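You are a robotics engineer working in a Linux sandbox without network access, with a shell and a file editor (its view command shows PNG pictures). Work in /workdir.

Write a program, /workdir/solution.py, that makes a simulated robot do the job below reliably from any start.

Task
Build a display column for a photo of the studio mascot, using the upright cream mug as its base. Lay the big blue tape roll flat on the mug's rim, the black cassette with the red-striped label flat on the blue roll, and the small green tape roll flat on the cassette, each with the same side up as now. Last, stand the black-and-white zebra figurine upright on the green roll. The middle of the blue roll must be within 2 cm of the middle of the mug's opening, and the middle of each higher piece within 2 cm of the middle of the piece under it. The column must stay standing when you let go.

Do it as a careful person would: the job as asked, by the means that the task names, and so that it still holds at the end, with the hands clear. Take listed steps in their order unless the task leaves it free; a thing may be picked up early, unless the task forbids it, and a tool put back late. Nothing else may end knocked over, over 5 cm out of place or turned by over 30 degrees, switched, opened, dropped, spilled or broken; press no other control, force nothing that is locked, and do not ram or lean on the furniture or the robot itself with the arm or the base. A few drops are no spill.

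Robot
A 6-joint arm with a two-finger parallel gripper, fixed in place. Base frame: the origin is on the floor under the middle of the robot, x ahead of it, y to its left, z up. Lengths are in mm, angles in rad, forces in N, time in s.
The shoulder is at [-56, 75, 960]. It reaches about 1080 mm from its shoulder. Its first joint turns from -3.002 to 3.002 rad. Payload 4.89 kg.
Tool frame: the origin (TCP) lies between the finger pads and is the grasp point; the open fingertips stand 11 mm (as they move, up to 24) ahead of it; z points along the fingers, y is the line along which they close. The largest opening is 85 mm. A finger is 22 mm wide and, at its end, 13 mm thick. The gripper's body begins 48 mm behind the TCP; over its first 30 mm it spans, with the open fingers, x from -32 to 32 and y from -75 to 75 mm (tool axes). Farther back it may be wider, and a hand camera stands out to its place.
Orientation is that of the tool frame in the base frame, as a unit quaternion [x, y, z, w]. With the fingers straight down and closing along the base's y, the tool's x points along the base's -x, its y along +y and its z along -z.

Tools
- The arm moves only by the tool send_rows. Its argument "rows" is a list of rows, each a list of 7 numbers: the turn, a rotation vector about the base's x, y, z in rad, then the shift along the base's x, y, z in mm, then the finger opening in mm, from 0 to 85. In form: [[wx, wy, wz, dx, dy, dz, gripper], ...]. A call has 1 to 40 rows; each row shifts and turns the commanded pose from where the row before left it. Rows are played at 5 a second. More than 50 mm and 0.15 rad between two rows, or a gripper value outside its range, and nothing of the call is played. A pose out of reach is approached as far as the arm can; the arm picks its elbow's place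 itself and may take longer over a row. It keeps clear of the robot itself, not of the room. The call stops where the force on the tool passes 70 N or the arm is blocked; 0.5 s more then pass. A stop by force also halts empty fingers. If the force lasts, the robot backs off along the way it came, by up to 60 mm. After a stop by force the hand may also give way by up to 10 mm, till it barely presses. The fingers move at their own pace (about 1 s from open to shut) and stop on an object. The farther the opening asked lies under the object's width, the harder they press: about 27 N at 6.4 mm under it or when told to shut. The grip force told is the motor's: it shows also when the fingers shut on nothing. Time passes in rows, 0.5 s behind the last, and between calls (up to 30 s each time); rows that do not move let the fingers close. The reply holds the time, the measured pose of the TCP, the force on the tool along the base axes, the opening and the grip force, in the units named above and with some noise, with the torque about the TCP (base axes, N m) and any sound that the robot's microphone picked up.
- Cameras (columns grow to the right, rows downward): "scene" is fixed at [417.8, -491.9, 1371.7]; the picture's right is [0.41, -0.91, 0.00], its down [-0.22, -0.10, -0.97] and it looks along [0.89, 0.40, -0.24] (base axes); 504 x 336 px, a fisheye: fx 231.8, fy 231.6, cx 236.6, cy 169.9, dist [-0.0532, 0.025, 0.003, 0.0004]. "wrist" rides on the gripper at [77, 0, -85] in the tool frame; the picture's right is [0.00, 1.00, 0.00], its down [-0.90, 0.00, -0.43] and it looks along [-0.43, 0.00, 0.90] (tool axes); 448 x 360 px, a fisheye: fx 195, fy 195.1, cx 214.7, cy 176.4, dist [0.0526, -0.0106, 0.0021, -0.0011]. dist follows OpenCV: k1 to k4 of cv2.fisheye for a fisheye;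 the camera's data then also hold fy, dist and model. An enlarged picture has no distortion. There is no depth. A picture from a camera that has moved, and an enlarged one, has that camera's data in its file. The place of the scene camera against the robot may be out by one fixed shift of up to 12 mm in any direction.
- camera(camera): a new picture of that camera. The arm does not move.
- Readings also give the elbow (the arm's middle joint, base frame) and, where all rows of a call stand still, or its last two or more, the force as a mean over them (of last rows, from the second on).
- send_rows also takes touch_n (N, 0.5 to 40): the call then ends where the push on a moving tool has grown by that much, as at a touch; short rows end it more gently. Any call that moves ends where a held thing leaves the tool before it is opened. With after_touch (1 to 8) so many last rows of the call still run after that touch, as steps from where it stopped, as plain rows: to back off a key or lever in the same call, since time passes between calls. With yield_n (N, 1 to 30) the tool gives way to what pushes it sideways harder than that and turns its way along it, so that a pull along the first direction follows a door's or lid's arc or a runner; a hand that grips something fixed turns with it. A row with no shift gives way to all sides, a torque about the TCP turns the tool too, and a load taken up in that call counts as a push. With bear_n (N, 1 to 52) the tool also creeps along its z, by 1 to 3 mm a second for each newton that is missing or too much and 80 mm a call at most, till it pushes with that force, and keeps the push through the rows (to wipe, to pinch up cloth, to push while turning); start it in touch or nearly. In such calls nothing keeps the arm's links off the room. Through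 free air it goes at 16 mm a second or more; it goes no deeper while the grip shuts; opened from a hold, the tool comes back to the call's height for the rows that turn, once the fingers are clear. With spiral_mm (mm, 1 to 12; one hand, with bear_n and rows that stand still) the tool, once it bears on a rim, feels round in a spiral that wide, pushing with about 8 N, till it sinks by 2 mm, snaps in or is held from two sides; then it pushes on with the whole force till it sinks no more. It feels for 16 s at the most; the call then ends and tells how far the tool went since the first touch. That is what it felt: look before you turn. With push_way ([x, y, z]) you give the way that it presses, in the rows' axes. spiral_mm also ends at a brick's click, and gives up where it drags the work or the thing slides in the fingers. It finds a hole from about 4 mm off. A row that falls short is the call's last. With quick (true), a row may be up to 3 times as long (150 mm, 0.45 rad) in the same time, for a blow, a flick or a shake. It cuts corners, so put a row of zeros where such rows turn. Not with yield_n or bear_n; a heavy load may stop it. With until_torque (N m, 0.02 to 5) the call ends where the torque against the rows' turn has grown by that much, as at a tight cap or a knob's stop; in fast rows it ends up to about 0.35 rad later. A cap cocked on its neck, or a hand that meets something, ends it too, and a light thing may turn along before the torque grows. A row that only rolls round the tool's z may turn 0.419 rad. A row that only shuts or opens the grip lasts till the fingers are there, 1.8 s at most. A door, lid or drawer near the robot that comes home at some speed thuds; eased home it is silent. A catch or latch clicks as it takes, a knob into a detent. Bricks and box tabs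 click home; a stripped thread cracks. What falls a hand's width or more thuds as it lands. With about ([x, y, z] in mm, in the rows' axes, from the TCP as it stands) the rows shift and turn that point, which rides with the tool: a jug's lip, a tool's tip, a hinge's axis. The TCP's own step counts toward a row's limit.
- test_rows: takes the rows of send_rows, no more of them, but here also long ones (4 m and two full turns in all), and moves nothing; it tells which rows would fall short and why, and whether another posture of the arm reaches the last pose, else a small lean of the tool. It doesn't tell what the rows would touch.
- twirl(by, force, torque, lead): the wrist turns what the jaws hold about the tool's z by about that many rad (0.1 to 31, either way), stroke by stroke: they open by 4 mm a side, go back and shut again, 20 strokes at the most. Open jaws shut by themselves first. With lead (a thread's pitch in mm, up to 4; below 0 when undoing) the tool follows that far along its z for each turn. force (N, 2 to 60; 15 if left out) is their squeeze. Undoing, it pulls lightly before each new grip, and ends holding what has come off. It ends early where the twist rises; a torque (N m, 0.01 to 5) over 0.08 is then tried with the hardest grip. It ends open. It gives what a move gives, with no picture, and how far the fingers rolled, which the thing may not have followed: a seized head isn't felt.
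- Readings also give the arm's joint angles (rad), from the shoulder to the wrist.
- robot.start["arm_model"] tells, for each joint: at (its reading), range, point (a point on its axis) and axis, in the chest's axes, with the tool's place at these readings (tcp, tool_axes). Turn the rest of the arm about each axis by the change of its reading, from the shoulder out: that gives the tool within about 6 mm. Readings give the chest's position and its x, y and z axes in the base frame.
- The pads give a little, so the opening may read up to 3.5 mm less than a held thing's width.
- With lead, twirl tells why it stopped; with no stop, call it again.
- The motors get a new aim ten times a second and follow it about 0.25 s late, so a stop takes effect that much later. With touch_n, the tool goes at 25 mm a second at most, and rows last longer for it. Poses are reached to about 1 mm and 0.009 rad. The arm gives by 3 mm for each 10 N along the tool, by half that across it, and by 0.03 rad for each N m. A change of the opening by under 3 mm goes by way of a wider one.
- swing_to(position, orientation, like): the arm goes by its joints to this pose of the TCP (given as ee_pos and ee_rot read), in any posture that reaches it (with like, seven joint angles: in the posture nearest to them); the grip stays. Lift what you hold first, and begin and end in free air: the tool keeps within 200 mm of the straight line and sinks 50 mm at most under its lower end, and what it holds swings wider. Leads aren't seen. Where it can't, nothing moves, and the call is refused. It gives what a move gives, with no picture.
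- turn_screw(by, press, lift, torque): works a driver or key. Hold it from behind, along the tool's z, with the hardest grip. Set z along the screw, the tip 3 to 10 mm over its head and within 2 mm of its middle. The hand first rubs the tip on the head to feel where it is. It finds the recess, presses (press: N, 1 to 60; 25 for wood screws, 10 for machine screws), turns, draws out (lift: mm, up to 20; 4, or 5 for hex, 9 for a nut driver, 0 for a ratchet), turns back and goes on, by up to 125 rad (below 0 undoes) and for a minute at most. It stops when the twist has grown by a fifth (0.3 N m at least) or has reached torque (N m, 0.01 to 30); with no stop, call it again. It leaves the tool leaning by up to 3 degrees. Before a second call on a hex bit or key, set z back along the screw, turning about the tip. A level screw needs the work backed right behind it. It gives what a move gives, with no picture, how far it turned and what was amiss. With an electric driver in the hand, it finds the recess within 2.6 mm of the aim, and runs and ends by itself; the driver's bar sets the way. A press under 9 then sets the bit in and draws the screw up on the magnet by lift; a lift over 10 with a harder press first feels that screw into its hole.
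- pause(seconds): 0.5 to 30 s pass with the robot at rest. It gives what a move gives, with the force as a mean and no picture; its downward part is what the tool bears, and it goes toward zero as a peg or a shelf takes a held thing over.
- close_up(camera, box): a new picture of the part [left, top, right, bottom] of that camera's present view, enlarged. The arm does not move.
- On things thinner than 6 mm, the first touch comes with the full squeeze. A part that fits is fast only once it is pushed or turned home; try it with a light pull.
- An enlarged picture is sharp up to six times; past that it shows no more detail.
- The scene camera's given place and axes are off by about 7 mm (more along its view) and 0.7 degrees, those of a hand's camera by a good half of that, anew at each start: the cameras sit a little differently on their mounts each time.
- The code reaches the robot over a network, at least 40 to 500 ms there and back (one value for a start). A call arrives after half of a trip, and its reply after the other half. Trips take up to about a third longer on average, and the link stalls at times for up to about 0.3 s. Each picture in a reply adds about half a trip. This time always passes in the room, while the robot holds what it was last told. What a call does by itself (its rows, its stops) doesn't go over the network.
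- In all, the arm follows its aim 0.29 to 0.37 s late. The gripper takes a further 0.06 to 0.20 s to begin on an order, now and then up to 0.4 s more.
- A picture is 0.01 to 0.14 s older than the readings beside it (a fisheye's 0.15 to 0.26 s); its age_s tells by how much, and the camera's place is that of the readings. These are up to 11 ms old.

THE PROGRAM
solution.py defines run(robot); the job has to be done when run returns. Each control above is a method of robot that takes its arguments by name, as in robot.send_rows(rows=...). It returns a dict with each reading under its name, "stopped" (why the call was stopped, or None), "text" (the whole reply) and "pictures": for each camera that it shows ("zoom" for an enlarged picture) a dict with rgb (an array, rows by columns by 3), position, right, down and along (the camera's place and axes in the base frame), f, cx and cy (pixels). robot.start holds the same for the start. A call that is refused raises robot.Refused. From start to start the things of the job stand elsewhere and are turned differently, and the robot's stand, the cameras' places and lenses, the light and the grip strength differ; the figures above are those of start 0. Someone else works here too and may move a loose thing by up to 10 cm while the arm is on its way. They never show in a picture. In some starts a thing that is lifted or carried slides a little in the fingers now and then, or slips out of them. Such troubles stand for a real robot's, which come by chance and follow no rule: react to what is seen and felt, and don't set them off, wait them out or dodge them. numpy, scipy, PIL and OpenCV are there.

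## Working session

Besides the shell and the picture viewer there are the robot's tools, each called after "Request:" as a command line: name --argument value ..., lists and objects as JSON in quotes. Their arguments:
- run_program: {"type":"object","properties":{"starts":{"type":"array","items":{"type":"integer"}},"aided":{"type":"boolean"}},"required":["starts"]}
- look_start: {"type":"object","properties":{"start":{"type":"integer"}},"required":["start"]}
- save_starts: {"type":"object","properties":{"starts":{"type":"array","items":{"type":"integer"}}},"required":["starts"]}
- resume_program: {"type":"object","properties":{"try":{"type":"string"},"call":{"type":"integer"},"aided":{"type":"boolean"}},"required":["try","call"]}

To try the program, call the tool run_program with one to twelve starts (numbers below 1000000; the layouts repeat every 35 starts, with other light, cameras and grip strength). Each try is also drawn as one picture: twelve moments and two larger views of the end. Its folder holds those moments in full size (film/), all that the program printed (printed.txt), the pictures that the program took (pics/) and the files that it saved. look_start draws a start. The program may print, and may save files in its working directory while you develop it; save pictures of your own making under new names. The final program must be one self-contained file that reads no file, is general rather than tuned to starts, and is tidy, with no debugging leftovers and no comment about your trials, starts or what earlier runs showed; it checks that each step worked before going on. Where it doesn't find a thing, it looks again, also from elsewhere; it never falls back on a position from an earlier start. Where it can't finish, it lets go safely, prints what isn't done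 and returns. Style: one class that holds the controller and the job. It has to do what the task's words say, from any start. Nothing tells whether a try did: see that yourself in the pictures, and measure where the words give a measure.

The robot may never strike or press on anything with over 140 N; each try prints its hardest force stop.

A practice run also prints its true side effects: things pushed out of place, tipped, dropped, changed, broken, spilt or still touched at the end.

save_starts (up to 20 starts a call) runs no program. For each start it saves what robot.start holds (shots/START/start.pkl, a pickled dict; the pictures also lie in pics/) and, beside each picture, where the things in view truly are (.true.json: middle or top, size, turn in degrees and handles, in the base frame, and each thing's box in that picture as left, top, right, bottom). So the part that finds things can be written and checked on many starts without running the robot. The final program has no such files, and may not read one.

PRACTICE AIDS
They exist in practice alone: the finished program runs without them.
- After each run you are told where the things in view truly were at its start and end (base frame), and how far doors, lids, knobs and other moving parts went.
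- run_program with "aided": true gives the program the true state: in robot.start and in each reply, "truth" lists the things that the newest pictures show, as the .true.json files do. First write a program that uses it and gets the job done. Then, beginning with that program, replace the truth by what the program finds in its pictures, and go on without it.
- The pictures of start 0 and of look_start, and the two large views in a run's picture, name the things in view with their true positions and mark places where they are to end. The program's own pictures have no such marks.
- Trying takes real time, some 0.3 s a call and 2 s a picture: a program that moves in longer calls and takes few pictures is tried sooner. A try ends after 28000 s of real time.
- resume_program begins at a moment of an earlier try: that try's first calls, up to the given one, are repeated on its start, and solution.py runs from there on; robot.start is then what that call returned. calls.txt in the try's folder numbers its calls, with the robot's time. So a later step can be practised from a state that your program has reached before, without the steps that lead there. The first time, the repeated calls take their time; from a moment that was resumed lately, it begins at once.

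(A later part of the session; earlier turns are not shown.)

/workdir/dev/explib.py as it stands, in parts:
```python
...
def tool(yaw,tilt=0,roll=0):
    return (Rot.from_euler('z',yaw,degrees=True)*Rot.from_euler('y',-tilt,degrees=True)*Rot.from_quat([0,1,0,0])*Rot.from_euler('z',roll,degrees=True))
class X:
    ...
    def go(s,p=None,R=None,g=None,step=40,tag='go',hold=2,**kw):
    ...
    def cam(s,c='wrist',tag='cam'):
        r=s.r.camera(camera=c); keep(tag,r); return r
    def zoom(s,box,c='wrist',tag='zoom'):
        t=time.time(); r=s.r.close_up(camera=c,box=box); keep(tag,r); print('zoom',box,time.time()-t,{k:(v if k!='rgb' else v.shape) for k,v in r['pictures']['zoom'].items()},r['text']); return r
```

```bash
cd /workdir; ls runs/004_start0 runs/004_start0/*/; cut -c1-700 runs/004_start0/printed.txt | grep -v -E "^(chest|elbow|gripper_force|opening|ft_torque)" | head -150; cat runs/004_start0/calls.txt | cut -c1-200
```

```text
runs/004_start0:
calls.txt
film
film.png
log.pkl
pics
printed.txt
solution.py

runs/004_start0/film/:
00_0s.png
01_0s.png
02_5s.png
03_5s.png
04_5s.png
05_11s.png
06_11s.png
07_18s.png
08_18s.png
09_18s.png
10_19s.png
11_19s.png

runs/004_start0/pics/:
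000_scene.json
000_scene.png
000_wrist.json
000_wrist.png
002_zoom.json
002_zoom.png
003_zoom.json
003_zoom.png
004_zoom.json
004_zoom.png
005_wrist.json
005_wrist.png
014_zoom.json
014_zoom.png
015_zoom.json
015_zoom.png
['Refused', '__class__', '__delattr__', '__dict__', '__dir__', '__doc__', '__eq__', '__firstlineno__', '__format__', '__ge__', '__getattr__', '__getattribute__', '__getstate__', '__gt__', '__hash__', '__init__', '__init_subclass__', '__le__', '__lt__', '__module__', '__ne__', '__new__', '__reduce__', '__reduce_ex__', '__repr__', '__setattr__', '__sizeof__', '__static_attributes__', '__str__', '__subclasshook__', '__weakref__', '_answer', '_n', 'start']
go [ 450.  330. 1100.] real 1.7 [] 
 clock: 2.7
ee_pos: [448.2, 329.7, 1097.9]
ee_rot: [0.0, 1.0, 0.0, 0.0]
wrist_force: [-0.6, -0.1, 0.3]
mean force: [0.63, -0.33, -0.13]
joint angles: [0.438, 0.005, 0.0, 1.682, 1.686, 1.571, 0.438]
joints allow a turn about the tool's z of: [2.618, -3.491]
zoom [100, 60, 324, 240] 1.2798566818237305 {'position': array([ 371. ,  329.7, 1183.3]), 'right': array([ 0.0012,  1.    , -0.    ]), 'down': array([ 0.9029, -0.0011,  0.43  ]), 'along': array([ 4.300e-01, -5.000e-04, -9.029e-01]), 'f': 311.0, 'cx': 230.7, 'cy': 282.5, 'age_s': 0.216, 'rgb': (448, 448, 3)} 1.59 times; it has an f, cx and cy of its own
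zoom [0, 0, 448, 360] 0.9635152816772461 {'position': array([ 371. ,  329.7, 1183.3]), 'right': array([ 0.0012,  1.    , -0.    ]), 'down': array([ 0.9028, -0.0011,  0.4302]), 'along': array([ 4.302e-01, -5.000e-04, -9.028e-01]), 'f': 104.5, 'cx': 223.8, 'cy': 223.8, 'age_s': 0.232, 'rgb': (448, 448, 3)} 0.54 times; it has an f, cx and cy of its own
zoom [180, 120, 255, 180] 0.8261144161224365 {'position': array([ 370.9,  329.7, 1183.3]), 'right': array([ 0.0011,  1.    , -0.    ]), 'down': array([ 0.9028, -0.0011,  0.4302]), 'along': array([ 4.302e-01, -5.000e-04, -9.028e-01]), 'f': 1124.9, 'cx': 206.6, 'cy': 382.2, 'age_s': 0.226, 'rgb': (448, 448, 3)} 5.77 times; it has an f, cx and cy of its own
taken ['stopped', 'text', 'taken', 'truth', 'pictures']
go [ 520.  330. 1100.] real 1.1 [] 
 clock: 5.1
ee_pos: [518.7, 331.6, 1097.2]
ee_rot: [0.0, 0.985, 0.001, 0.175]
wrist_force: [0.2, -0.7, -0.5]
mean force: [0.83, -0.04, 0.51]
joint angles: [0.452, 0.014, 0.0, 1.792, 2.128, 1.719, 0.428]
joints allow a turn about the tool's z of: [2.618, -3.491]
go [ 520.  330. 1000.] real 1.8 [] 
 clock: 6.8
ee_pos: [516.7, 328.6, 1000.0]
ee_rot: [0.0, 0.985, 0.001, 0.175]
wrist_force: [-0.3, -0.7, -0.3]
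mean force: [0.3, 0.04, -0.27]
joint angles: [0.449, 0.093, 0.0, 1.977, 2.389, 1.719, 0.424]
joints allow a turn about the tool's z of: [2.618, -3.491]
go [ 500.  300. 1150.] real 1.1 [] 
 clock: 8.6
ee_pos: [498.6, 299.2, 1148.7]
ee_rot: [-0.001, 0.924, -0.002, 0.382]
wrist_force: [0.5, -0.3, -0.3]
mean force: [-0.3, -0.72, 0.61]
joint angles: [0.503, -0.161, 0.0, 2.056, 2.613, 1.92, 0.368]
joints allow a turn about the tool's z of: [2.618, -3.316]
go [ 500.    0. 1150.] real 1.5 [] 
 clock: 11.3
ee_pos: [499.2, -0.4, 1150.5]
ee_rot: [-0.001, 0.924, -0.002, 0.382]
wrist_force: [-0.4, -0.7, 0.7]
mean force: [0.26, -0.57, -0.32]
joint angles: [-0.522, -0.572, 0.0, 2.299, 2.44, 1.213, -0.389]
joints allow a turn about the tool's z of: [3.316, -2.618]
go [ 500. -300. 1200.] real 2.2 [] 
 clock: 14.0
ee_pos: [500.6, -302.1, 1197.4]
ee_rot: [-0.001, 0.924, -0.002, 0.382]
wrist_force: [-0.3, 0.2, -0.9]
mean force: [-0.17, -0.66, 0.12]
joint angles: [-1.178, -0.241, 0.0, 1.913, 2.039, 0.86, -1.044]
joints allow a turn about the tool's z of: [4.014, -1.92]
go [ 600. -400. 1200.] real 1.1 [] 
 clock: 15.9
ee_pos: [602.4, -399.4, 1196.9]
ee_rot: [-0.003, 0.966, 0.001, 0.26]
wrist_force: [1.1, 1.1, -0.4]
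mean force: [0.48, -0.69, 0.33]
joint angles: [-0.993, 0.183, 0.0, 1.393, 1.881, 1.136, -0.929]
joints allow a turn about the tool's z of: [3.84, -2.094]
zoom [140, 100, 300, 230] 1.1472413539886475 {'position': array([ 493.3, -399.8, 1232.3]), 'right': array([-3.8e-03,  1.0e+00, -6.0e-04]), 'down': array([0.5645, 0.0026, 0.8254]), 'along': array([ 0.8254,  0.0027, -0.5645]), 'f': 495.0, 'cx': 207.4, 'cy': 257.8, 'age_s': 0.231, 'rgb': (448, 448, 3)} 2.54 times; it has an f, cx and cy of its own
zoom [0, 0, 504, 336] 1.2955548763275146 {'position': array([ 417.8, -491.9, 1371.7]), 'right': array([ 0.4108, -0.9117,  0.    ]), 'down': array([-0.2157, -0.0972, -0.9716]), 'along': array([ 0.8858,  0.3992, -0.2366]), 'f': 117.5, 'cx': 251.8, 'cy': 251.8, 'age_s': 0.244, 'rgb': (504, 504, 3)} 0.51 times; it has an f, cx and cy of its own
{'stopped': None, 'text': 'would fall short: row 1 (row 1: joint 3 at its end (1 is at the shoulder); short by 308.0 mm and 0.0 rad; no clear posture reaches the last pose from here)', 'would fall short': 'row 1 (row 1: joint 3 at its end (1 is at the shoulder); short by 308.0 mm and 0.0 rad; no clear posture reaches the last pose from here)', 'truth': [{'name': 'masking tape', 'centre': [512.0, 324.0, 812.0], 'size': [112.0, 112.0, 25.0], 'yaw': 163.0, 'tilt': 0, 'foot_top_z': [800.0, 825.0]}, {'name': 'mug', 'centre': [552.0, 143.0, 847.0], 'size': [116.0, 78.0, 95.0], 'yaw': 124.0, 'tilt': 0, 'foot_top_z': [800.0, 895.0], 'handles': [[522.0, 187.0, 855.0]]}, {'name': 'cassette', 'centre':
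{'stopped': None, 'text': 'clock: 17.9\nee_pos: [602.4, -399.4, 1197.0]\nee_rot: [-0.002, 0.965, 0.0, 0.261]\nwrist_force: [0.4, -0.9, -0.9]\nmean force: [-0.23, -0.18, 0.14]\nft_torque: [0.02, 0.0, -0.02]\nopening: 85.4\ngripper_force: 0.1\njoint angles: [-0.993, 0.183, 0.0, 1.393, 1.883, 1.136, -0.929]\nelbow: [107.1, -60.1, 1376.3]\nchest position: [0.1, -0.1, 960.0]\nchest axes: [[1.0, 0.0, 0.0], [0.0, 1.0, 0.0], [0.0, 0.0, 1.0]]', 'clock': 17.9, 'ee_pos': [602.4, -399.4, 1197.0], 'ee_rot': [-0.002, 0.965, 0.0, 0.261], 'wrist_force': [0.4, -0.9, -0.9], 'mean force': [-0.23, -0.18, 0.14], 'ft_torque': [0.02, 0.0, -0.02], 'opening': 85.4, 'gripper_force': 0.1, 'joint angles': [-0.993, 0.18
{'stopped': None, 'text': 'clock: 19.1\nee_pos: [549.9, -299.7, 1200.4]\nee_rot: [-0.001, 0.965, -0.003, 0.261]\nwrist_force: [0.0, -0.6, 0.0]\nft_torque: [-0.02, 0.0, 0.02]\nopening: 85.4\ngripper_force: 0.0\njoint angles: [-0.969, -0.075, 0.0, 1.662, 1.908, 1.147, -0.899]\nelbow: [51.0, 28.2, 1383.2]\nchest position: [0.1, -0.0, 960.0]\nchest axes: [[1.0, 0.0001, 0.0], [-0.0001, 1.0, 0.0], [0.0, 0.0, 1.0]]', 'clock': 19.1, 'ee_pos': [549.9, -299.7, 1200.4], 'ee_rot': [-0.001, 0.965, -0.003, 0.261], 'wrist_force': [0.0, -0.6, 0.0], 'ft_torque': [-0.02, 0.0, 0.02], 'opening': 85.4, 'gripper_force': 0.0, 'joint angles': [-0.969, -0.075, 0.0, 1.662, 1.908, 1.147, -0.899], 'elbow': [51.0, 28.2,
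1 2.7 s send_rows
2 2.8 s close_up
3 3.0 s close_up
4 3.1 s close_up
5 3.3 s camera
6 5.1 s send_rows
7 6.8 s send_rows
8 8.6 s send_rows
9 11.3 s send_rows
10 14.0 s send_rows
11 15.9 s send_rows
12 16.0 s close_up
13 16.2 s close_up
14 16.4 s test_rows
15 17.9 s pause
16 19.1 s swing_to
```

View /workdir/runs/004_start0/film.png

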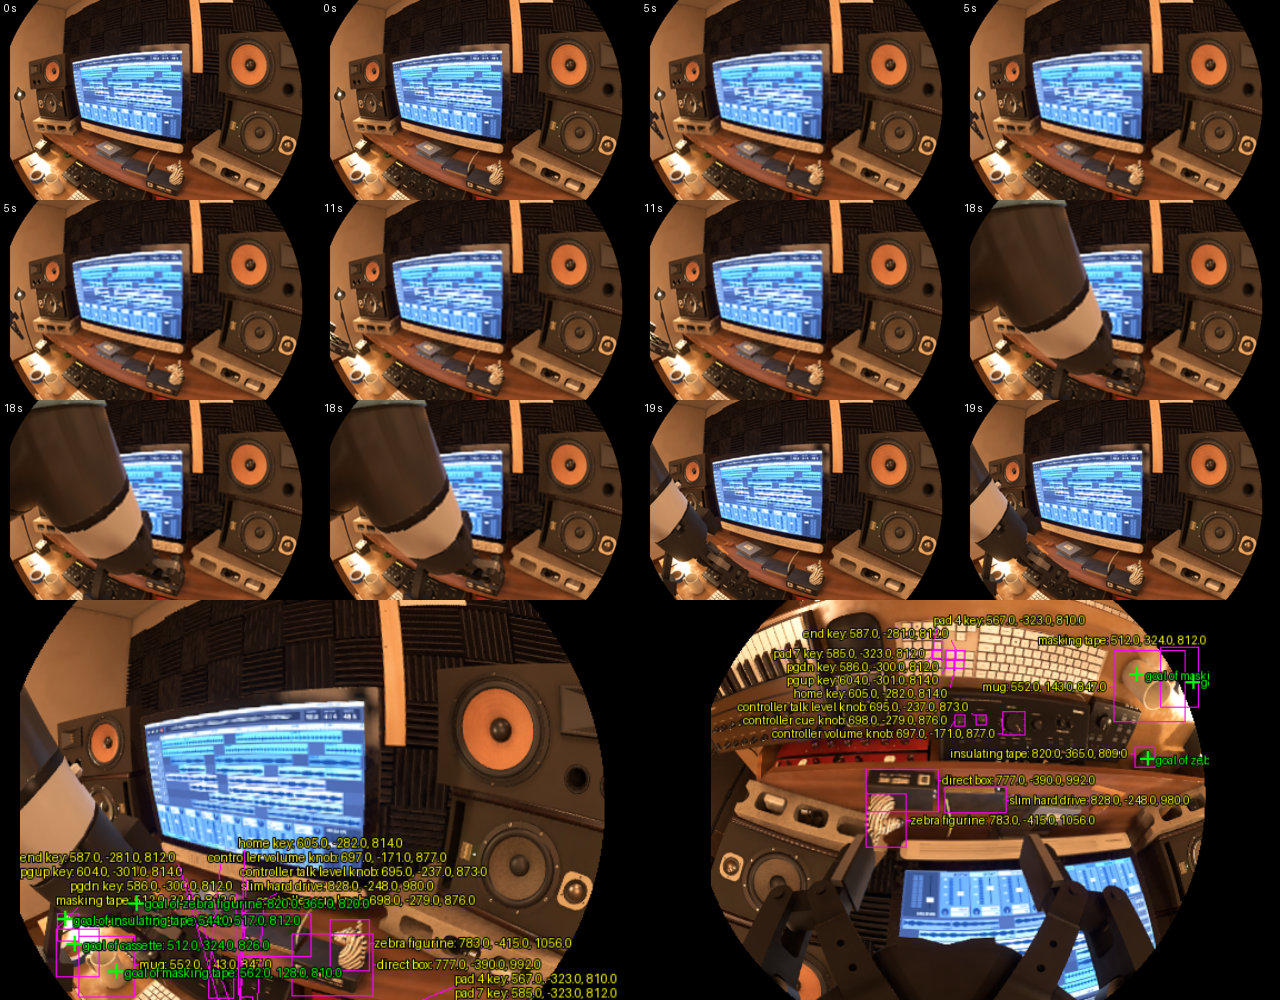

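```bash
cd /workdir; python3 -c "
import cv2,numpy as np
p='runs/004_start0/pics/'
ims=[cv2.resize(cv2.imread(p+n+'.png'),(560,560) if 'zoom' in n else (560,450),interpolation=cv2.INTER_CUBIC) for n in ['002_zoom','003_zoom','004_zoom','005_wrist','014_zoom','015_zoom']]
ims=[np.pad(i,((0,560-i.shape[0]),(0,0),(0,0))) for i in ims]
cv2.imwrite('pics/a.png',np.vstack([np.hstack(ims[:3]),np.hstack(ims[3:])]))"
```

```text
(no output)
```

View /workdir/pics/a.png

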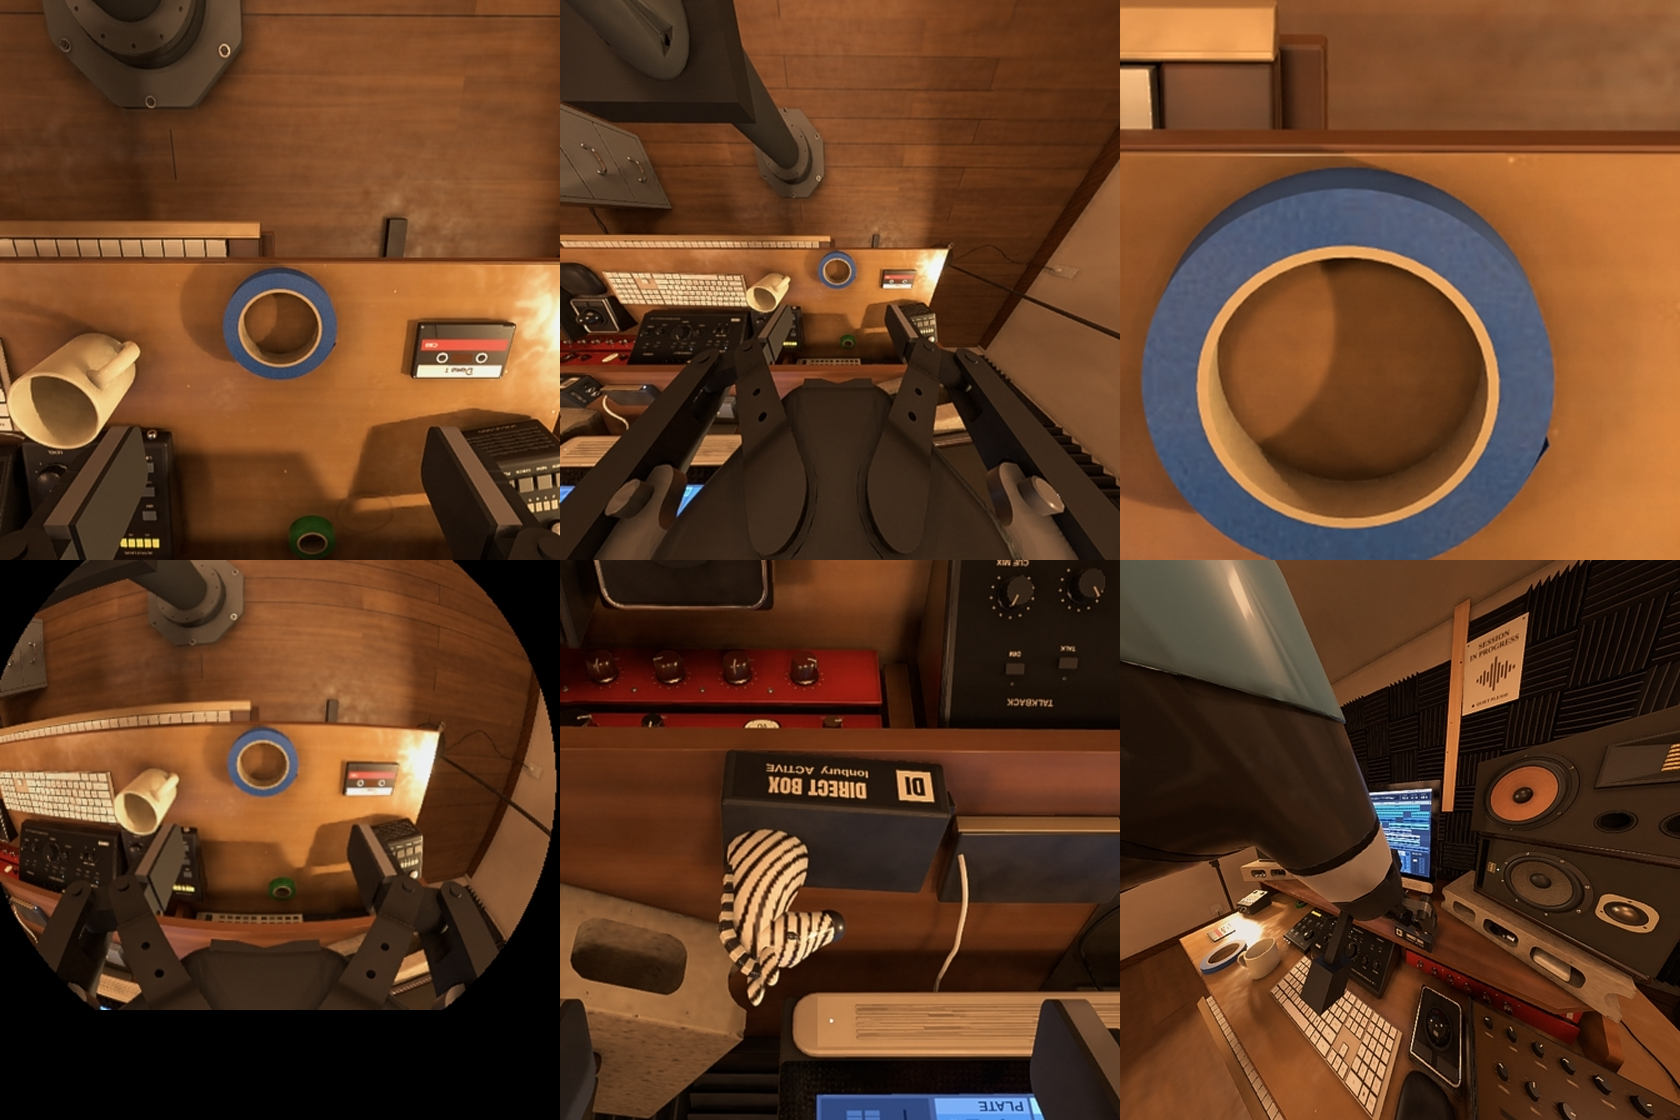

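```bash
cd /workdir; cat >> dev/explib.py <<'E'
def proj(c,P):
    d=np.asarray(P,float)-c['position']; x,y,z=d@c['right'],d@c['down'],d@c['along']
    if c.get('model')=='fisheye':
        r=np.hypot(x,y); th=np.arctan2(r,z); k=c['dist']; t=th*(1+k[0]*th**2+k[1]*th**4+k[2]*th**6+k[3]*th**8)
        return np.stack([c['cx']+c['f']*t*x/np.maximum(r,1e-9),c['cy']+c['fy']*t*y/np.maximum(r,1e-9)],-1)
    return np.stack([c['cx']+c['f']*x/z,c['cy']+c['f']*y/z],-1)
def zoomat(x,P,rad,c='wrist',tag='zoom',cam=None):
    if cam is None: cam=x.cam(c,tag+'_full')['pictures'][c]
    P=np.array(P,float); uv=proj(cam,P); h=cam['f']*rad/np.linalg.norm(P-cam['position'])
    H,W=cam['rgb'].shape[:2]
    b=[int(max(0,uv[0]-h)),int(max(0,uv[1]-h)),int(min(W,uv[0]+h)),int(min(H,uv[1]+h))]
    try: return x.zoom(b,c,tag)
    except Exception as e: print('zoomfail',b,e)
E
cat dev/explib.py > solution.py; cat >> solution.py <<'E'
def run(robot):
    x=X(robot)
    sc=robot.start['pictures']['scene']
    P=[330,-150,1330]
    for i,(yaw,g) in enumerate([(0,85),(45,85),(90,85),(90,62),(90,18),(90,0),(135,0),(180,0)]):
        if i==0: x.go(P,tool(0),g)
        x.go(P,tool(-yaw+7),g,hold=8,tag=f'h{i}')
        zoomat(x,[330,-150,1330+110],170,'scene',f'z{i}',sc)
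        if i in (2,3,4,5): zoomat(x,[330,-150,1330+30],85,'scene',f'zz{i}',sc)
        if i in (0,3,4,5): x.cam('wrist',f'w{i}'); x.zoom([120,160,320,360],'wrist',f'wz{i}')
E
```

```text
(no output)
```

Request:
run_program --starts '[14]'

```text
start 14: the program ran to its end; ended at 31 s after 29 calls; force stops 0; side effects: none; picture: runs/005_start14/film.png
truly, at the start (base frame, mm): masking tape middle [730.0, 16.0, 812.0], turned 145.0 degrees; mug middle [628.0, -115.0, 847.0], turned 122.0 degrees; cassette middle [824.0, 121.0, 804.0], turned -135.0 degrees; insulating tape middle [907.0, -4.0, 809.0], turned 102.0 degrees; zebra figurine middle [402.0, -706.0, 1056.0], turned -157.0 degrees
truly, at the end (base frame, mm): masking tape middle [730.0, 16.0, 812.0], turned 145.0 degrees; mug middle [628.0, -115.0, 847.0], turned 122.0 degrees; cassette middle [824.0, 121.0, 804.0], turned -135.0 degrees; insulating tape middle [907.0, -4.0, 809.0], turned 102.0 degrees; zebra figurine middle [402.0, -706.0, 1056.0], turned -157.0 degrees
 'f': 612.4, 'cx': 196.1, 'cy': 404.6, 'age_s': 0.24, 'rgb': (504, 504, 3)} 2.64 times; it has an f, cx and cy of its own
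zoom [213, 122, 290, 198] 1.0943996906280518 {'position': array([ 396.2, -631.6, 1529.1]), 'right': array([0.9786, 0.206 , 0.    ]), 'down': array([ 0.0757, -0.3598, -0.9299]), 'along': array([-0.1916,  0.91  , -0.3677]), 'f': 1470.3, 'cx': 152.4, 'cy': 318.5, 'age_s': 0.256, 'rgb': (504, 504, 3)} 6.34 times; it has an f, cx and cy of its own
zoom [120, 160, 320, 360] 0.8752727508544922 {'position': array([ 320.5,  -74. , 1415.2]), 'right': array([ 9.927e-01,  1.204e-01, -8.000e-04]), 'down': array([ 0.109 , -0.896 ,  0.4305]), 'along': array([ 0.0511, -0.4274, -0.9026]), 'f': 283.4, 'cx': 208.7, 'cy': 28.5, 'age_s': 0.218, 'rgb': (448, 448, 3)} 1.45 times; it has an f, cx and cy of its own
h6 [ 330. -150. 1330.] real 2.4 [] 
 clock: 27.2
ee_pos: [330.2, -150.4, 1330.0]
ee_rot: [0.898, 0.439, -0.001, -0.001]
wrist_force: [-1.0, 0.1, 1.5]
mean force: [-0.06, 0.05, 0.02]
ft_torque: [0.01, -0.01, 0.0]
opening: 0.3
gripper_force: 20.8
joint angles: [-0.955, -0.358, 0.0, 1.351, 0.99, 1.573, 1.278]
elbow: [-20.4, 127.0, 1357.8]
joints allow a turn about the tool's z of: [1.745, -4.189]
chest position: [0.1, -0.1, 960.1]
chest axes: [[1.0, 0.0, 0.0], [0.0, 1.0, 0.0], [0.0, 0.0, 1.0]]
zoom [173, 45, 332, 204] 1.147463083267212 {'position': array([ 396.2, -631.6, 1529.1]), 'right': array([0.9786, 0.206 , 0.    ]), 'down': array([ 0.0757, -0.3598, -0.9299]), 'along': array([-0.1916,  0.91  , -0.3677]), 'f': 612.4, 'cx': 196.1, 'cy': 404.6, 'age_s': 0.248, 'rgb': (504, 504, 3)} 2.64 times; it has an f, cx and cy of its own
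h7 [ 330. -150. 1330.] real 2.4 [] 
 clock: 31.1
ee_pos: [330.1, -150.0, 1330.1]
ee_rot: [0.998, 0.063, -0.001, -0.002]
wrist_force: [-0.7, -0.4, -1.0]
mean force: [0.01, -0.14, -0.15]
ft_torque: [0.01, 0.0, 0.0]
opening: 0.3
gripper_force: 20.4
joint angles: [-0.956, -0.358, 0.0, 1.351, 0.988, 1.571, 2.061]
elbow: [-20.4, 127.0, 1357.8]
joints allow a turn about the tool's z of: [0.873, -5.061]
chest position: [0.1, -0.1, 960.1]
chest axes: [[1.0, 0.0, 0.0], [0.0, 1.0, 0.0], [0.0, 0.0, 1.0]]
zoom [173, 45, 332, 204] 1.5039196014404297 {'position': array([ 396.2, -631.6, 1529.1]), 'right': array([0.9786, 0.206 , 0.    ]), 'down': array([ 0.0757, -0.3598, -0.9299]), 'along': array([-0.1916,  0.91  , -0.3677]), 'f': 612.4, 'cx': 196.1, 'cy': 404.6, 'age_s': 0.25, 'rgb': (504, 504, 3)} 2.64 times; it has an f, cx and cy of its own
```

```bash
cd /workdir; cat > dev/view.py <<'E'
import numpy as np, pickle, cv2, sys
from scipy.spatial.transform import Rotation as Rot
sys.path.insert(0,'/workdir/dev')
from explib import proj
def load(run): return pickle.load(open(f'/workdir/runs/{run}/log.pkl','rb'))
def rect(c,O,U,V,ur,vr,s=2.5,grid=20):
    u=np.arange(ur[0],ur[1],1/s); v=np.arange(vr[0],vr[1],1/s)
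    uu,vv=np.meshgrid(u,v); P=np.array(O,float)+uu[...,None]*np.array(U,float)+vv[...,None]*np.array(V,float)
    q=proj(c,P).astype(np.float32)
    im=cv2.remap(c['rgb'][...,::-1].copy(),q[...,0],q[...,1],cv2.INTER_CUBIC)
    if grid:
        ov=im.copy()
        for a in range(int(np.ceil(ur[0]/grid))*grid,int(ur[1]),grid):
            X=int((a-ur[0])*s); cv2.line(ov,(X,0),(X,im.shape[0]),(0,255,0),1)
        for a in range(int(np.ceil(vr[0]/grid))*grid,int(vr[1]),grid):
            Y=int((a-vr[0])*s); cv2.line(ov,(0,Y),(im.shape[1],Y),(0,255,0),1)
        im=cv2.addWeighted(im,0.75,ov,0.25,0)
        for a in range(int(np.ceil(ur[0]/grid/2))*grid*2,int(ur[1]),grid*2): cv2.putText(im,str(a),(int((a-ur[0])*s),12),0,0.4,(0,255,255),1)
        for a in range(int(np.ceil(vr[0]/grid/2))*grid*2,int(vr[1]),grid*2): cv2.putText(im,str(a),(0,int((a-vr[0])*s)),0,0.4,(0,255,255),1)
    return im
def gam(im,g=0.6): return (255*(im/255.)**g).astype(np.uint8)
def sheet(ims,n,path):
    H=max(i.shape[0] for i in ims); W=max(i.shape[1] for i in ims)
    ims=[np.pad(i,((0,H-i.shape[0]),(0,W-i.shape[1]),(0,0))) for i in ims]
    while len(ims)%n: ims.append(np.zeros_like(ims[0]))
    cv2.imwrite(path,np.vstack([np.hstack(ims[i:i+n]) for i in range(0,len(ims),n)]))
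E
cat > dev/a.py <<'E'
from view import *
L=dict(load('005_start14'))
ims=[]
for i,ax in [(0,1),(2,0),(7,1)]:
    h=L[f'h{i}']; R=Rot.from_quat(h['ee_rot']).as_matrix(); c=L[f'z{i}']['pictures']['zoom']
    ims.append(gam(rect(c,h['ee_pos'],R[:,ax],R[:,2],(-130,130),(-290,40),2.3)))
sheet(ims,3,'../pics/a.png')
ims=[]
for i in (2,3,4,5):
    h=L[f'h{i}']; R=Rot.from_quat(h['ee_rot']).as_matrix(); c=L[f'zz{i}']['pictures']['zoom']
    ims.append(gam(c['rgb'][...,::-1]))
for i in (0,3,4,5): ims.append(gam(L[f'w{i}']['pictures']['wrist']['rgb'][...,::-1]))
sheet(ims,4,'../pics/b.png')
E
cd dev; python3 a.py
```

```text
(no output)
```

View /workdir/pics/a.png

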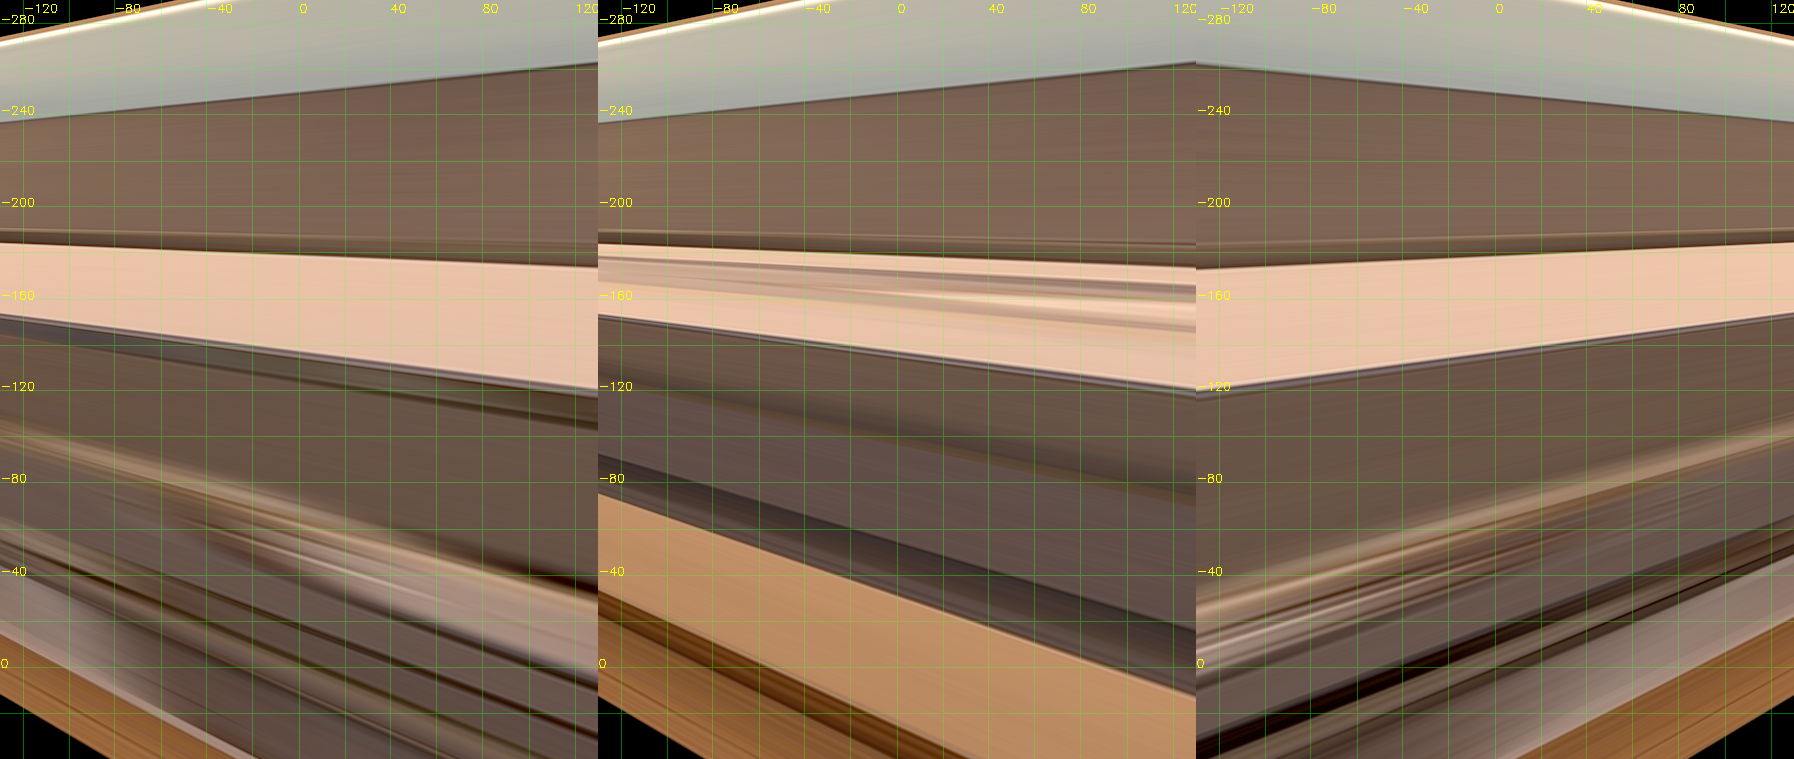

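View /workdir/pics/b.png

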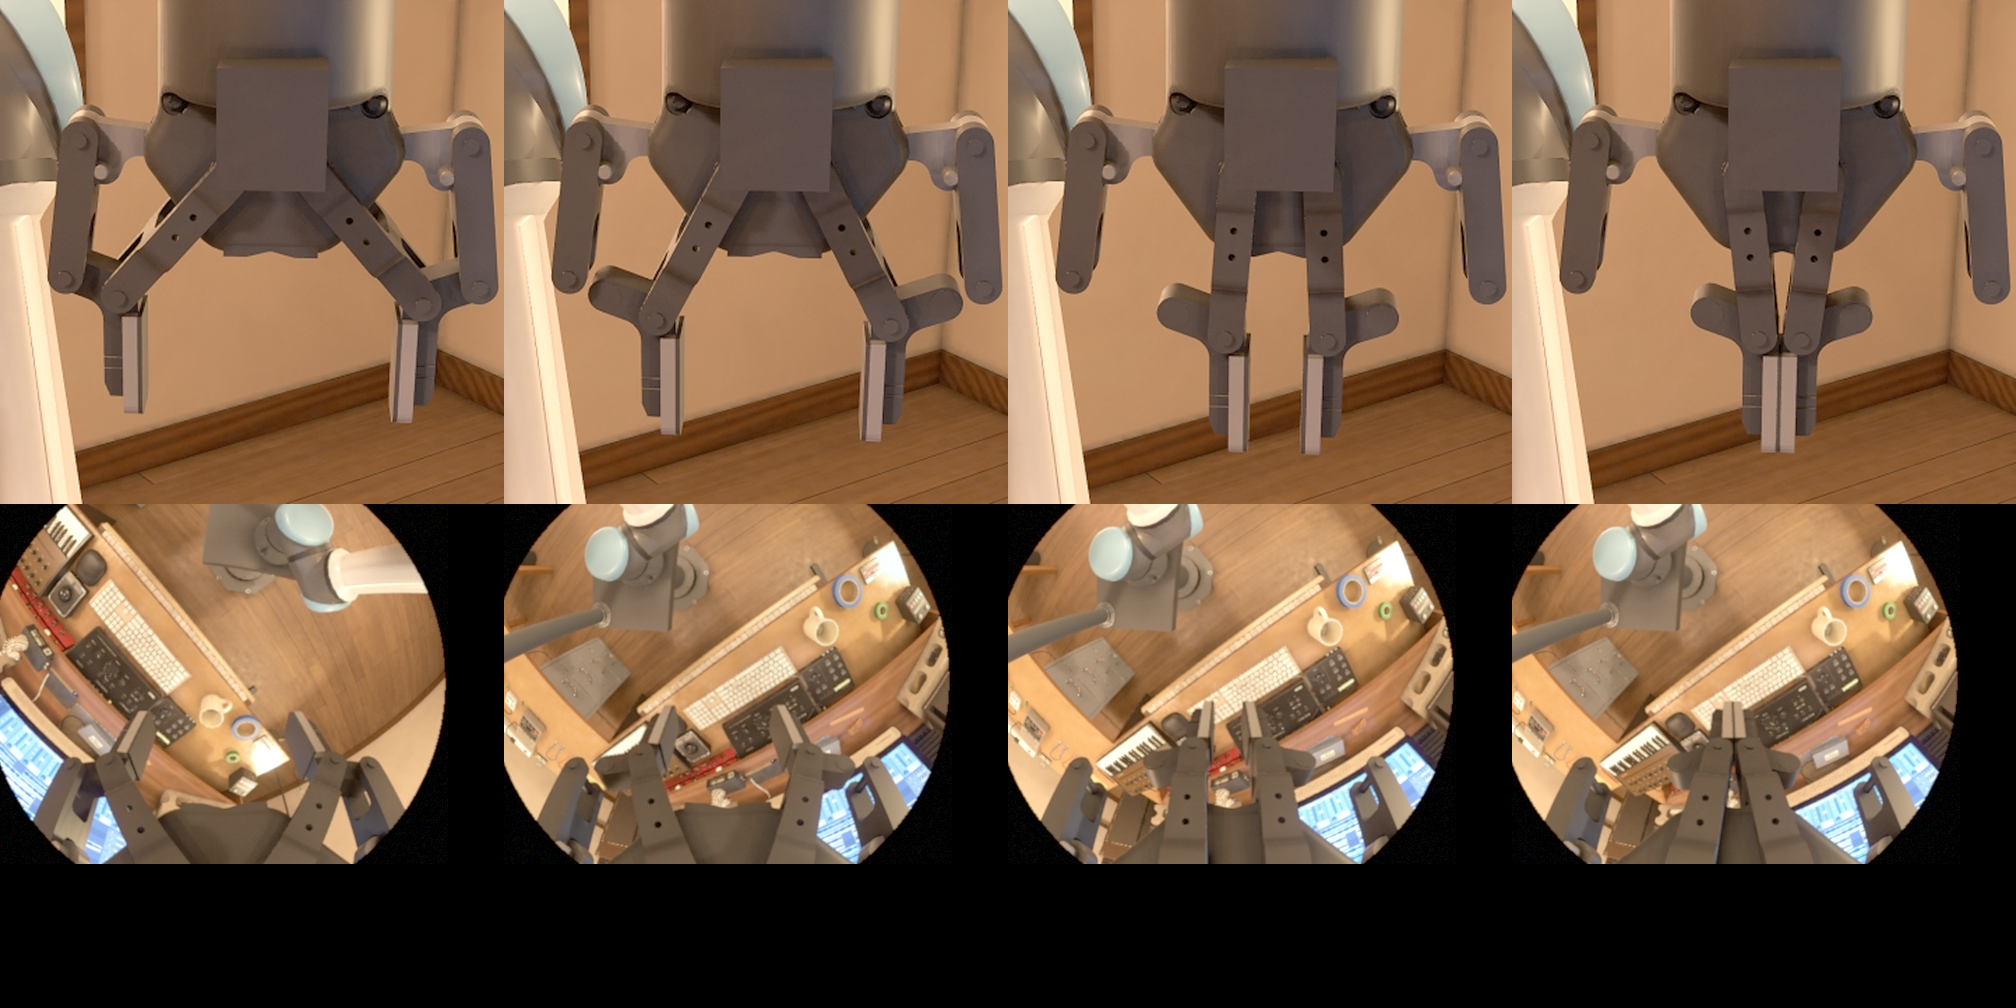

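```bash
cd /workdir/dev; sed -i 's/\[(0,1),(2,0),(7,1)\]/[(0,0),(2,1),(7,0)]/' a.py; python3 a.py
```

```text
(no output)
```

View /workdir/pics/a.png

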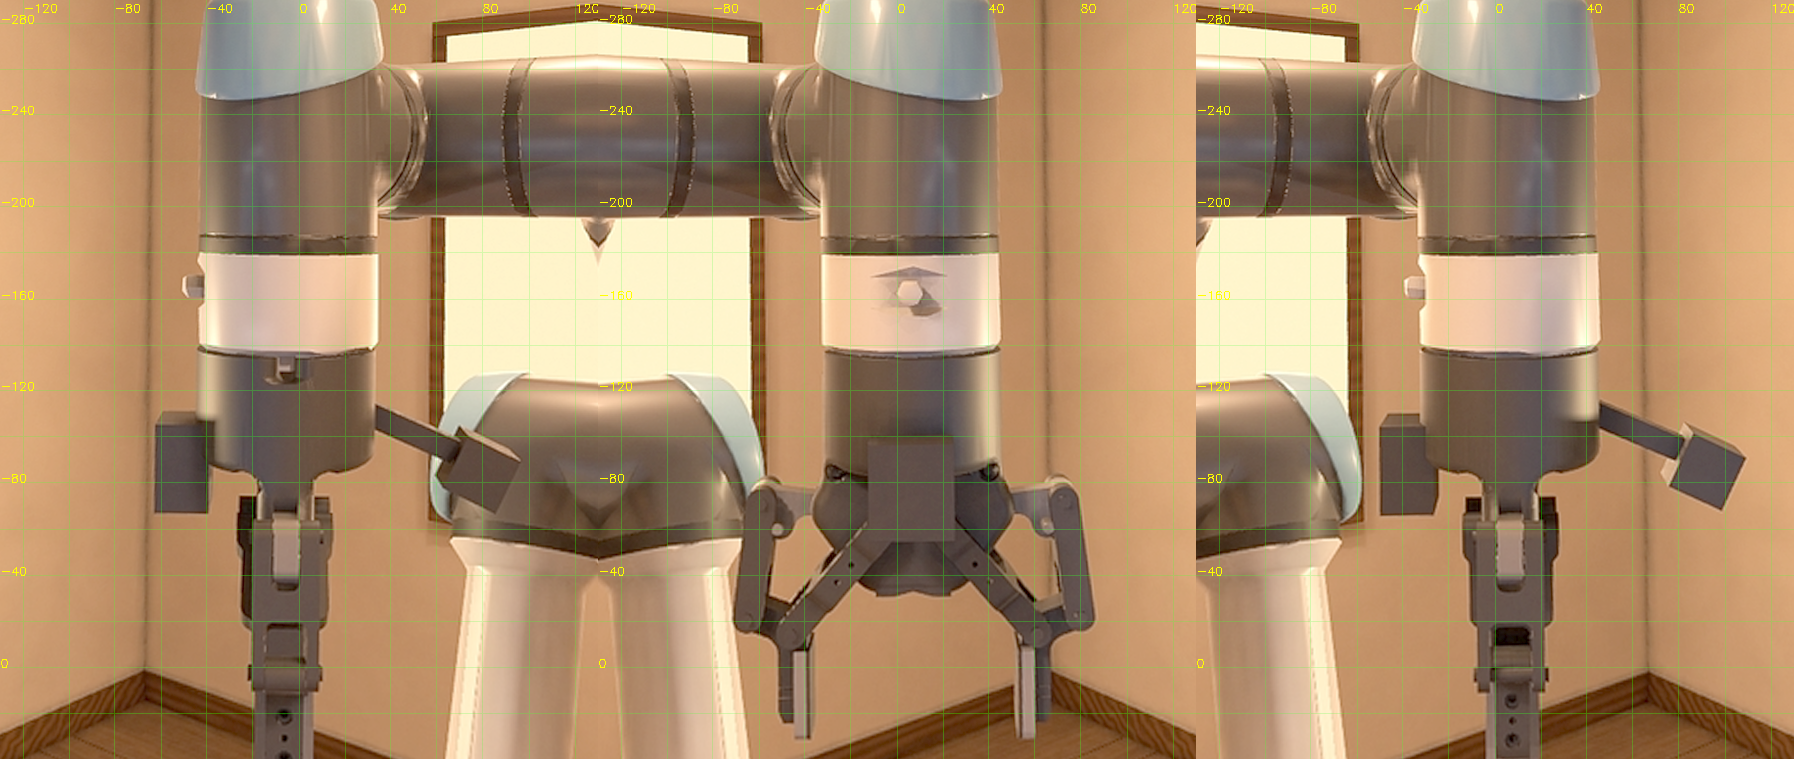

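```bash
cd /workdir; sed -i "s/print(tag,p,'real %.1f'%(time.time()-t),list(r.get('pictures',{})),'\\\\n',r\['text'\])/print(tag,p,r['ee_pos'],r['opening'],r['stopped'])/; s/; print('zoom',box,time.time()-t.*; return r/; return r/" dev/explib.py; grep -n print dev/explib.py; cat dev/explib.py > solution.py; cat >> solution.py <<'E'
def run(robot):
    x=X(robot)
    def shots(tag):
        x.cam('wrist',tag+'_f'); x.zoom([70,30,360,250],'wrist',tag+'_z')
    x.go([450,420,1150],tool(0),85,hold=4); shots('a')
    x.go([560,420,1150],tool(0,10),hold=4); shots('b')
    x.go([500,400,960],tool(0,60),hold=4); shots('c')
    x.go([500,400,1100],tool(0,65),hold=4); shots('d')
    x.go([500,400,1350],tool(0,65),hold=4); shots('e')
    x.go([500,100,1350],tool(0,45),hold=4); shots('f')
    x.go([520,100,1100],tool(0,45),hold=4); shots('g')
    x.go([550,-300,1350],tool(0,30),hold=4); shots('h')
    x.go([550,-300,1150],tool(0,60),hold=4); shots('i')
    Z=[783,-415,1056]
    x.go([680,-415,1170],tool(0,50),hold=4); zoomat(x,Z,70,tag='z1')
    x.go([660,-415,1130],tool(0,70),hold=4); zoomat(x,Z,70,tag='z2')
    x.go([720,-300,1150],tool(-55,55),hold=4); zoomat(x,Z,70,tag='z3')
    x.go([680,-415,1220],tool(0,20),hold=4)
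    x.go([760,-415,1200],tool(0,0),hold=4); zoomat(x,Z,70,tag='z4'); shots('j')
    x.go([680,-500,1150],tool(45,55),hold=4); zoomat(x,Z,70,tag='z5')
E
```

```text
20:        print(tag,p,r['ee_pos'],r['opening'],r['stopped'])
40:    except Exception as e: print('zoomfail',b,e)
```

Request:
run_program --starts '[0]' --aided true

```text
start 0: the program ran to its end; ended at 47 s after 45 calls; force stops 0; side effects: none; picture: runs/006_start0/film.png
truly, at the start (base frame, mm): masking tape middle [512.0, 324.0, 812.0], turned 163.0 degrees; mug middle [552.0, 143.0, 847.0], turned 124.0 degrees; cassette middle [544.0, 517.0, 804.0], turned -90.0 degrees; insulating tape middle [820.0, 365.0, 809.0], turned 70.0 degrees; zebra figurine middle [783.0, -415.0, 1056.0], turned -112.0 degrees
truly, at the end (base frame, mm): masking tape middle [512.0, 324.0, 812.0], turned 163.0 degrees; mug middle [552.0, 143.0, 847.0], turned 124.0 degrees; cassette middle [544.0, 517.0, 804.0], turned -90.0 degrees; insulating tape middle [820.0, 365.0, 809.0], turned 70.0 degrees; zebra figurine middle [783.0, -415.0, 1056.0], turned -112.0 degrees; direct box middle [777.0, -390.0, 992.0], turned -95.0 degrees; microphone clip middle [863.0, -638.0, 1009.0], turned -116.0 degrees; preamp trim knob middle [789.0, -512.0, 893.0], turned to 135.0 degrees (shut 0.0, open 270.0); preamp gain knob middle [789.0, -567.0, 893.0], turned to 30.0 degrees (shut 0.0, open 270.0); synth pitch knob middle [710.0, -597.0, 875.0], turned to 40.0 degrees (shut 0.0, open 270.0); synth attack knob middle [652.0, -613.0, 866.0], turned to 80.0 degrees (shut 0.0, open 270.0); preamp low cut knob middle [789.0, -387.0, 893.0], turned to 40.0 degrees (shut 0.0, open 270.0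); synth shape knob middle [710.0, -642.0, 875.0], turned to 111.0 degrees (shut 0.0, open 270.0); trackball ball middle [669.0, -485.0, 836.0], turned -90.0 degrees; preamp air knob middle [789.0, -632.0, 893.0], turned to 100.0 degrees (shut 0.0, open 270.0); synth decay knob middle [652.0, -658.0, 866.0], turned to 151.0 degrees (shut 0.0, open 270.0)
truly, parts that move: recorder record button slides from 0 (shut) to 2 (open) mm: -0 at the start, -0 to -0 on the way, -0 at the end; recorder play button slides from 0 (shut) to 2 (open) mm: -0 at the start, -0 to -0 on the way, -0 at the end; recorder check button slides from 0 (shut) to 2 (open) mm: -0 at the start, -0 to -0 on the way, -0 at the end; recorder new button slides from 0 (shut) to 2 (open) mm: -0 at the start, -0 to -0 on the way, -0 at the end; recorder power button slides from 0 (shut) to 2 (open) mm: -0 at the start, -0 to -0 on the way, -0 at the end; piano c 2 key turns from 0 (shut) to 3 (open) degrees: -0 at the start, -0 to -0 on the way, -0 at the end; piano d 2 key turns from 0 (shut) to 3 (open) degrees: -0 at the start, -0 to -0 on the way, -0 at the end; piano e 2 key turns from 0 (shut) to 3 (open) degrees: -0 at the start, -0 to -0 on the way, -0 at the end
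go [ 450.  420. 1150.] [447.6, 421.6, 1149.1] 85.4 None
go [ 560.  420. 1150.] [559.1, 422.8, 1147.1] 85.4 None
go [500. 400. 960.] [500.1, 398.4, 959.3] 85.4 None
go [ 500.  400. 1100.] [499.5, 399.3, 1099.3] 85.4 None
go [ 500.  400. 1350.] [499.0, 400.4, 1353.3] 85.4 None
go [ 500.  100. 1350.] [500.2, 97.6, 1348.9] 85.4 None
go [ 520.  100. 1100.] [521.0, 102.7, 1095.8] 85.4 None
go [ 550. -300. 1350.] [548.4, -300.4, 1352.3] 85.4 None
go [ 550. -300. 1150.] [551.0, -298.4, 1152.1] 85.4 None
go [ 680. -415. 1170.] [679.3, -415.1, 1172.3] 85.4 None
go [ 660. -415. 1130.] [658.5, -416.7, 1132.7] 85.4 None
go [ 720. -300. 1150.] [719.0, -299.1, 1148.5] 85.4 None
go [ 680. -415. 1220.] [682.3, -415.0, 1221.0] 85.4 None
go [ 760. -415. 1200.] [737.8, -414.0, 1206.3] 85.4 None
go [ 680. -500. 1150.] [658.0, -497.3, 1156.2] 85.4 None
```

```bash
cd /workdir/dev; cat > a.py <<'E'
from view import *
L=dict(load('006_start0'))
def P(t): return list(L[t]['pictures'].values())[0]
sheet([cv2.resize(gam(P(t+'_z')['rgb'][::-1,::-1,::-1],0.7),(500,500)) for t in 'abcdefghij'],4,'../pics/a.png')
sheet([cv2.resize(P(t)['rgb'][::-1,::-1,::-1],(560,560)) for t in ['z1','z2','z3','z4','z5']],3,'../pics/b.png')
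print(L['go']['text'])
E
python3 a.py
```

```text
clock: 46.3
ee_pos: [658.0, -497.3, 1156.2]
ee_rot: [-0.329, 0.797, 0.192, 0.469]
wrist_force: [0.0, -0.1, 0.4]
mean force: [-0.11, 0.66, 0.23]
ft_torque: [0.02, 0.0, 0.0]
opening: 85.4
gripper_force: 0.1
joint angles: [-1.136, 0.796, 0.0, 0.6, 0.848, 0.606, -2.213]
elbow: [197.0, -271.9, 1260.0]
joints allow a turn about the tool's z of: [5.236, -0.698]
chest position: [0.1, -0.1, 960.0]
chest axes: [[1.0, 0.0, 0.0], [0.0, 1.0, 0.0], [0.0, 0.0, 1.0]]
```

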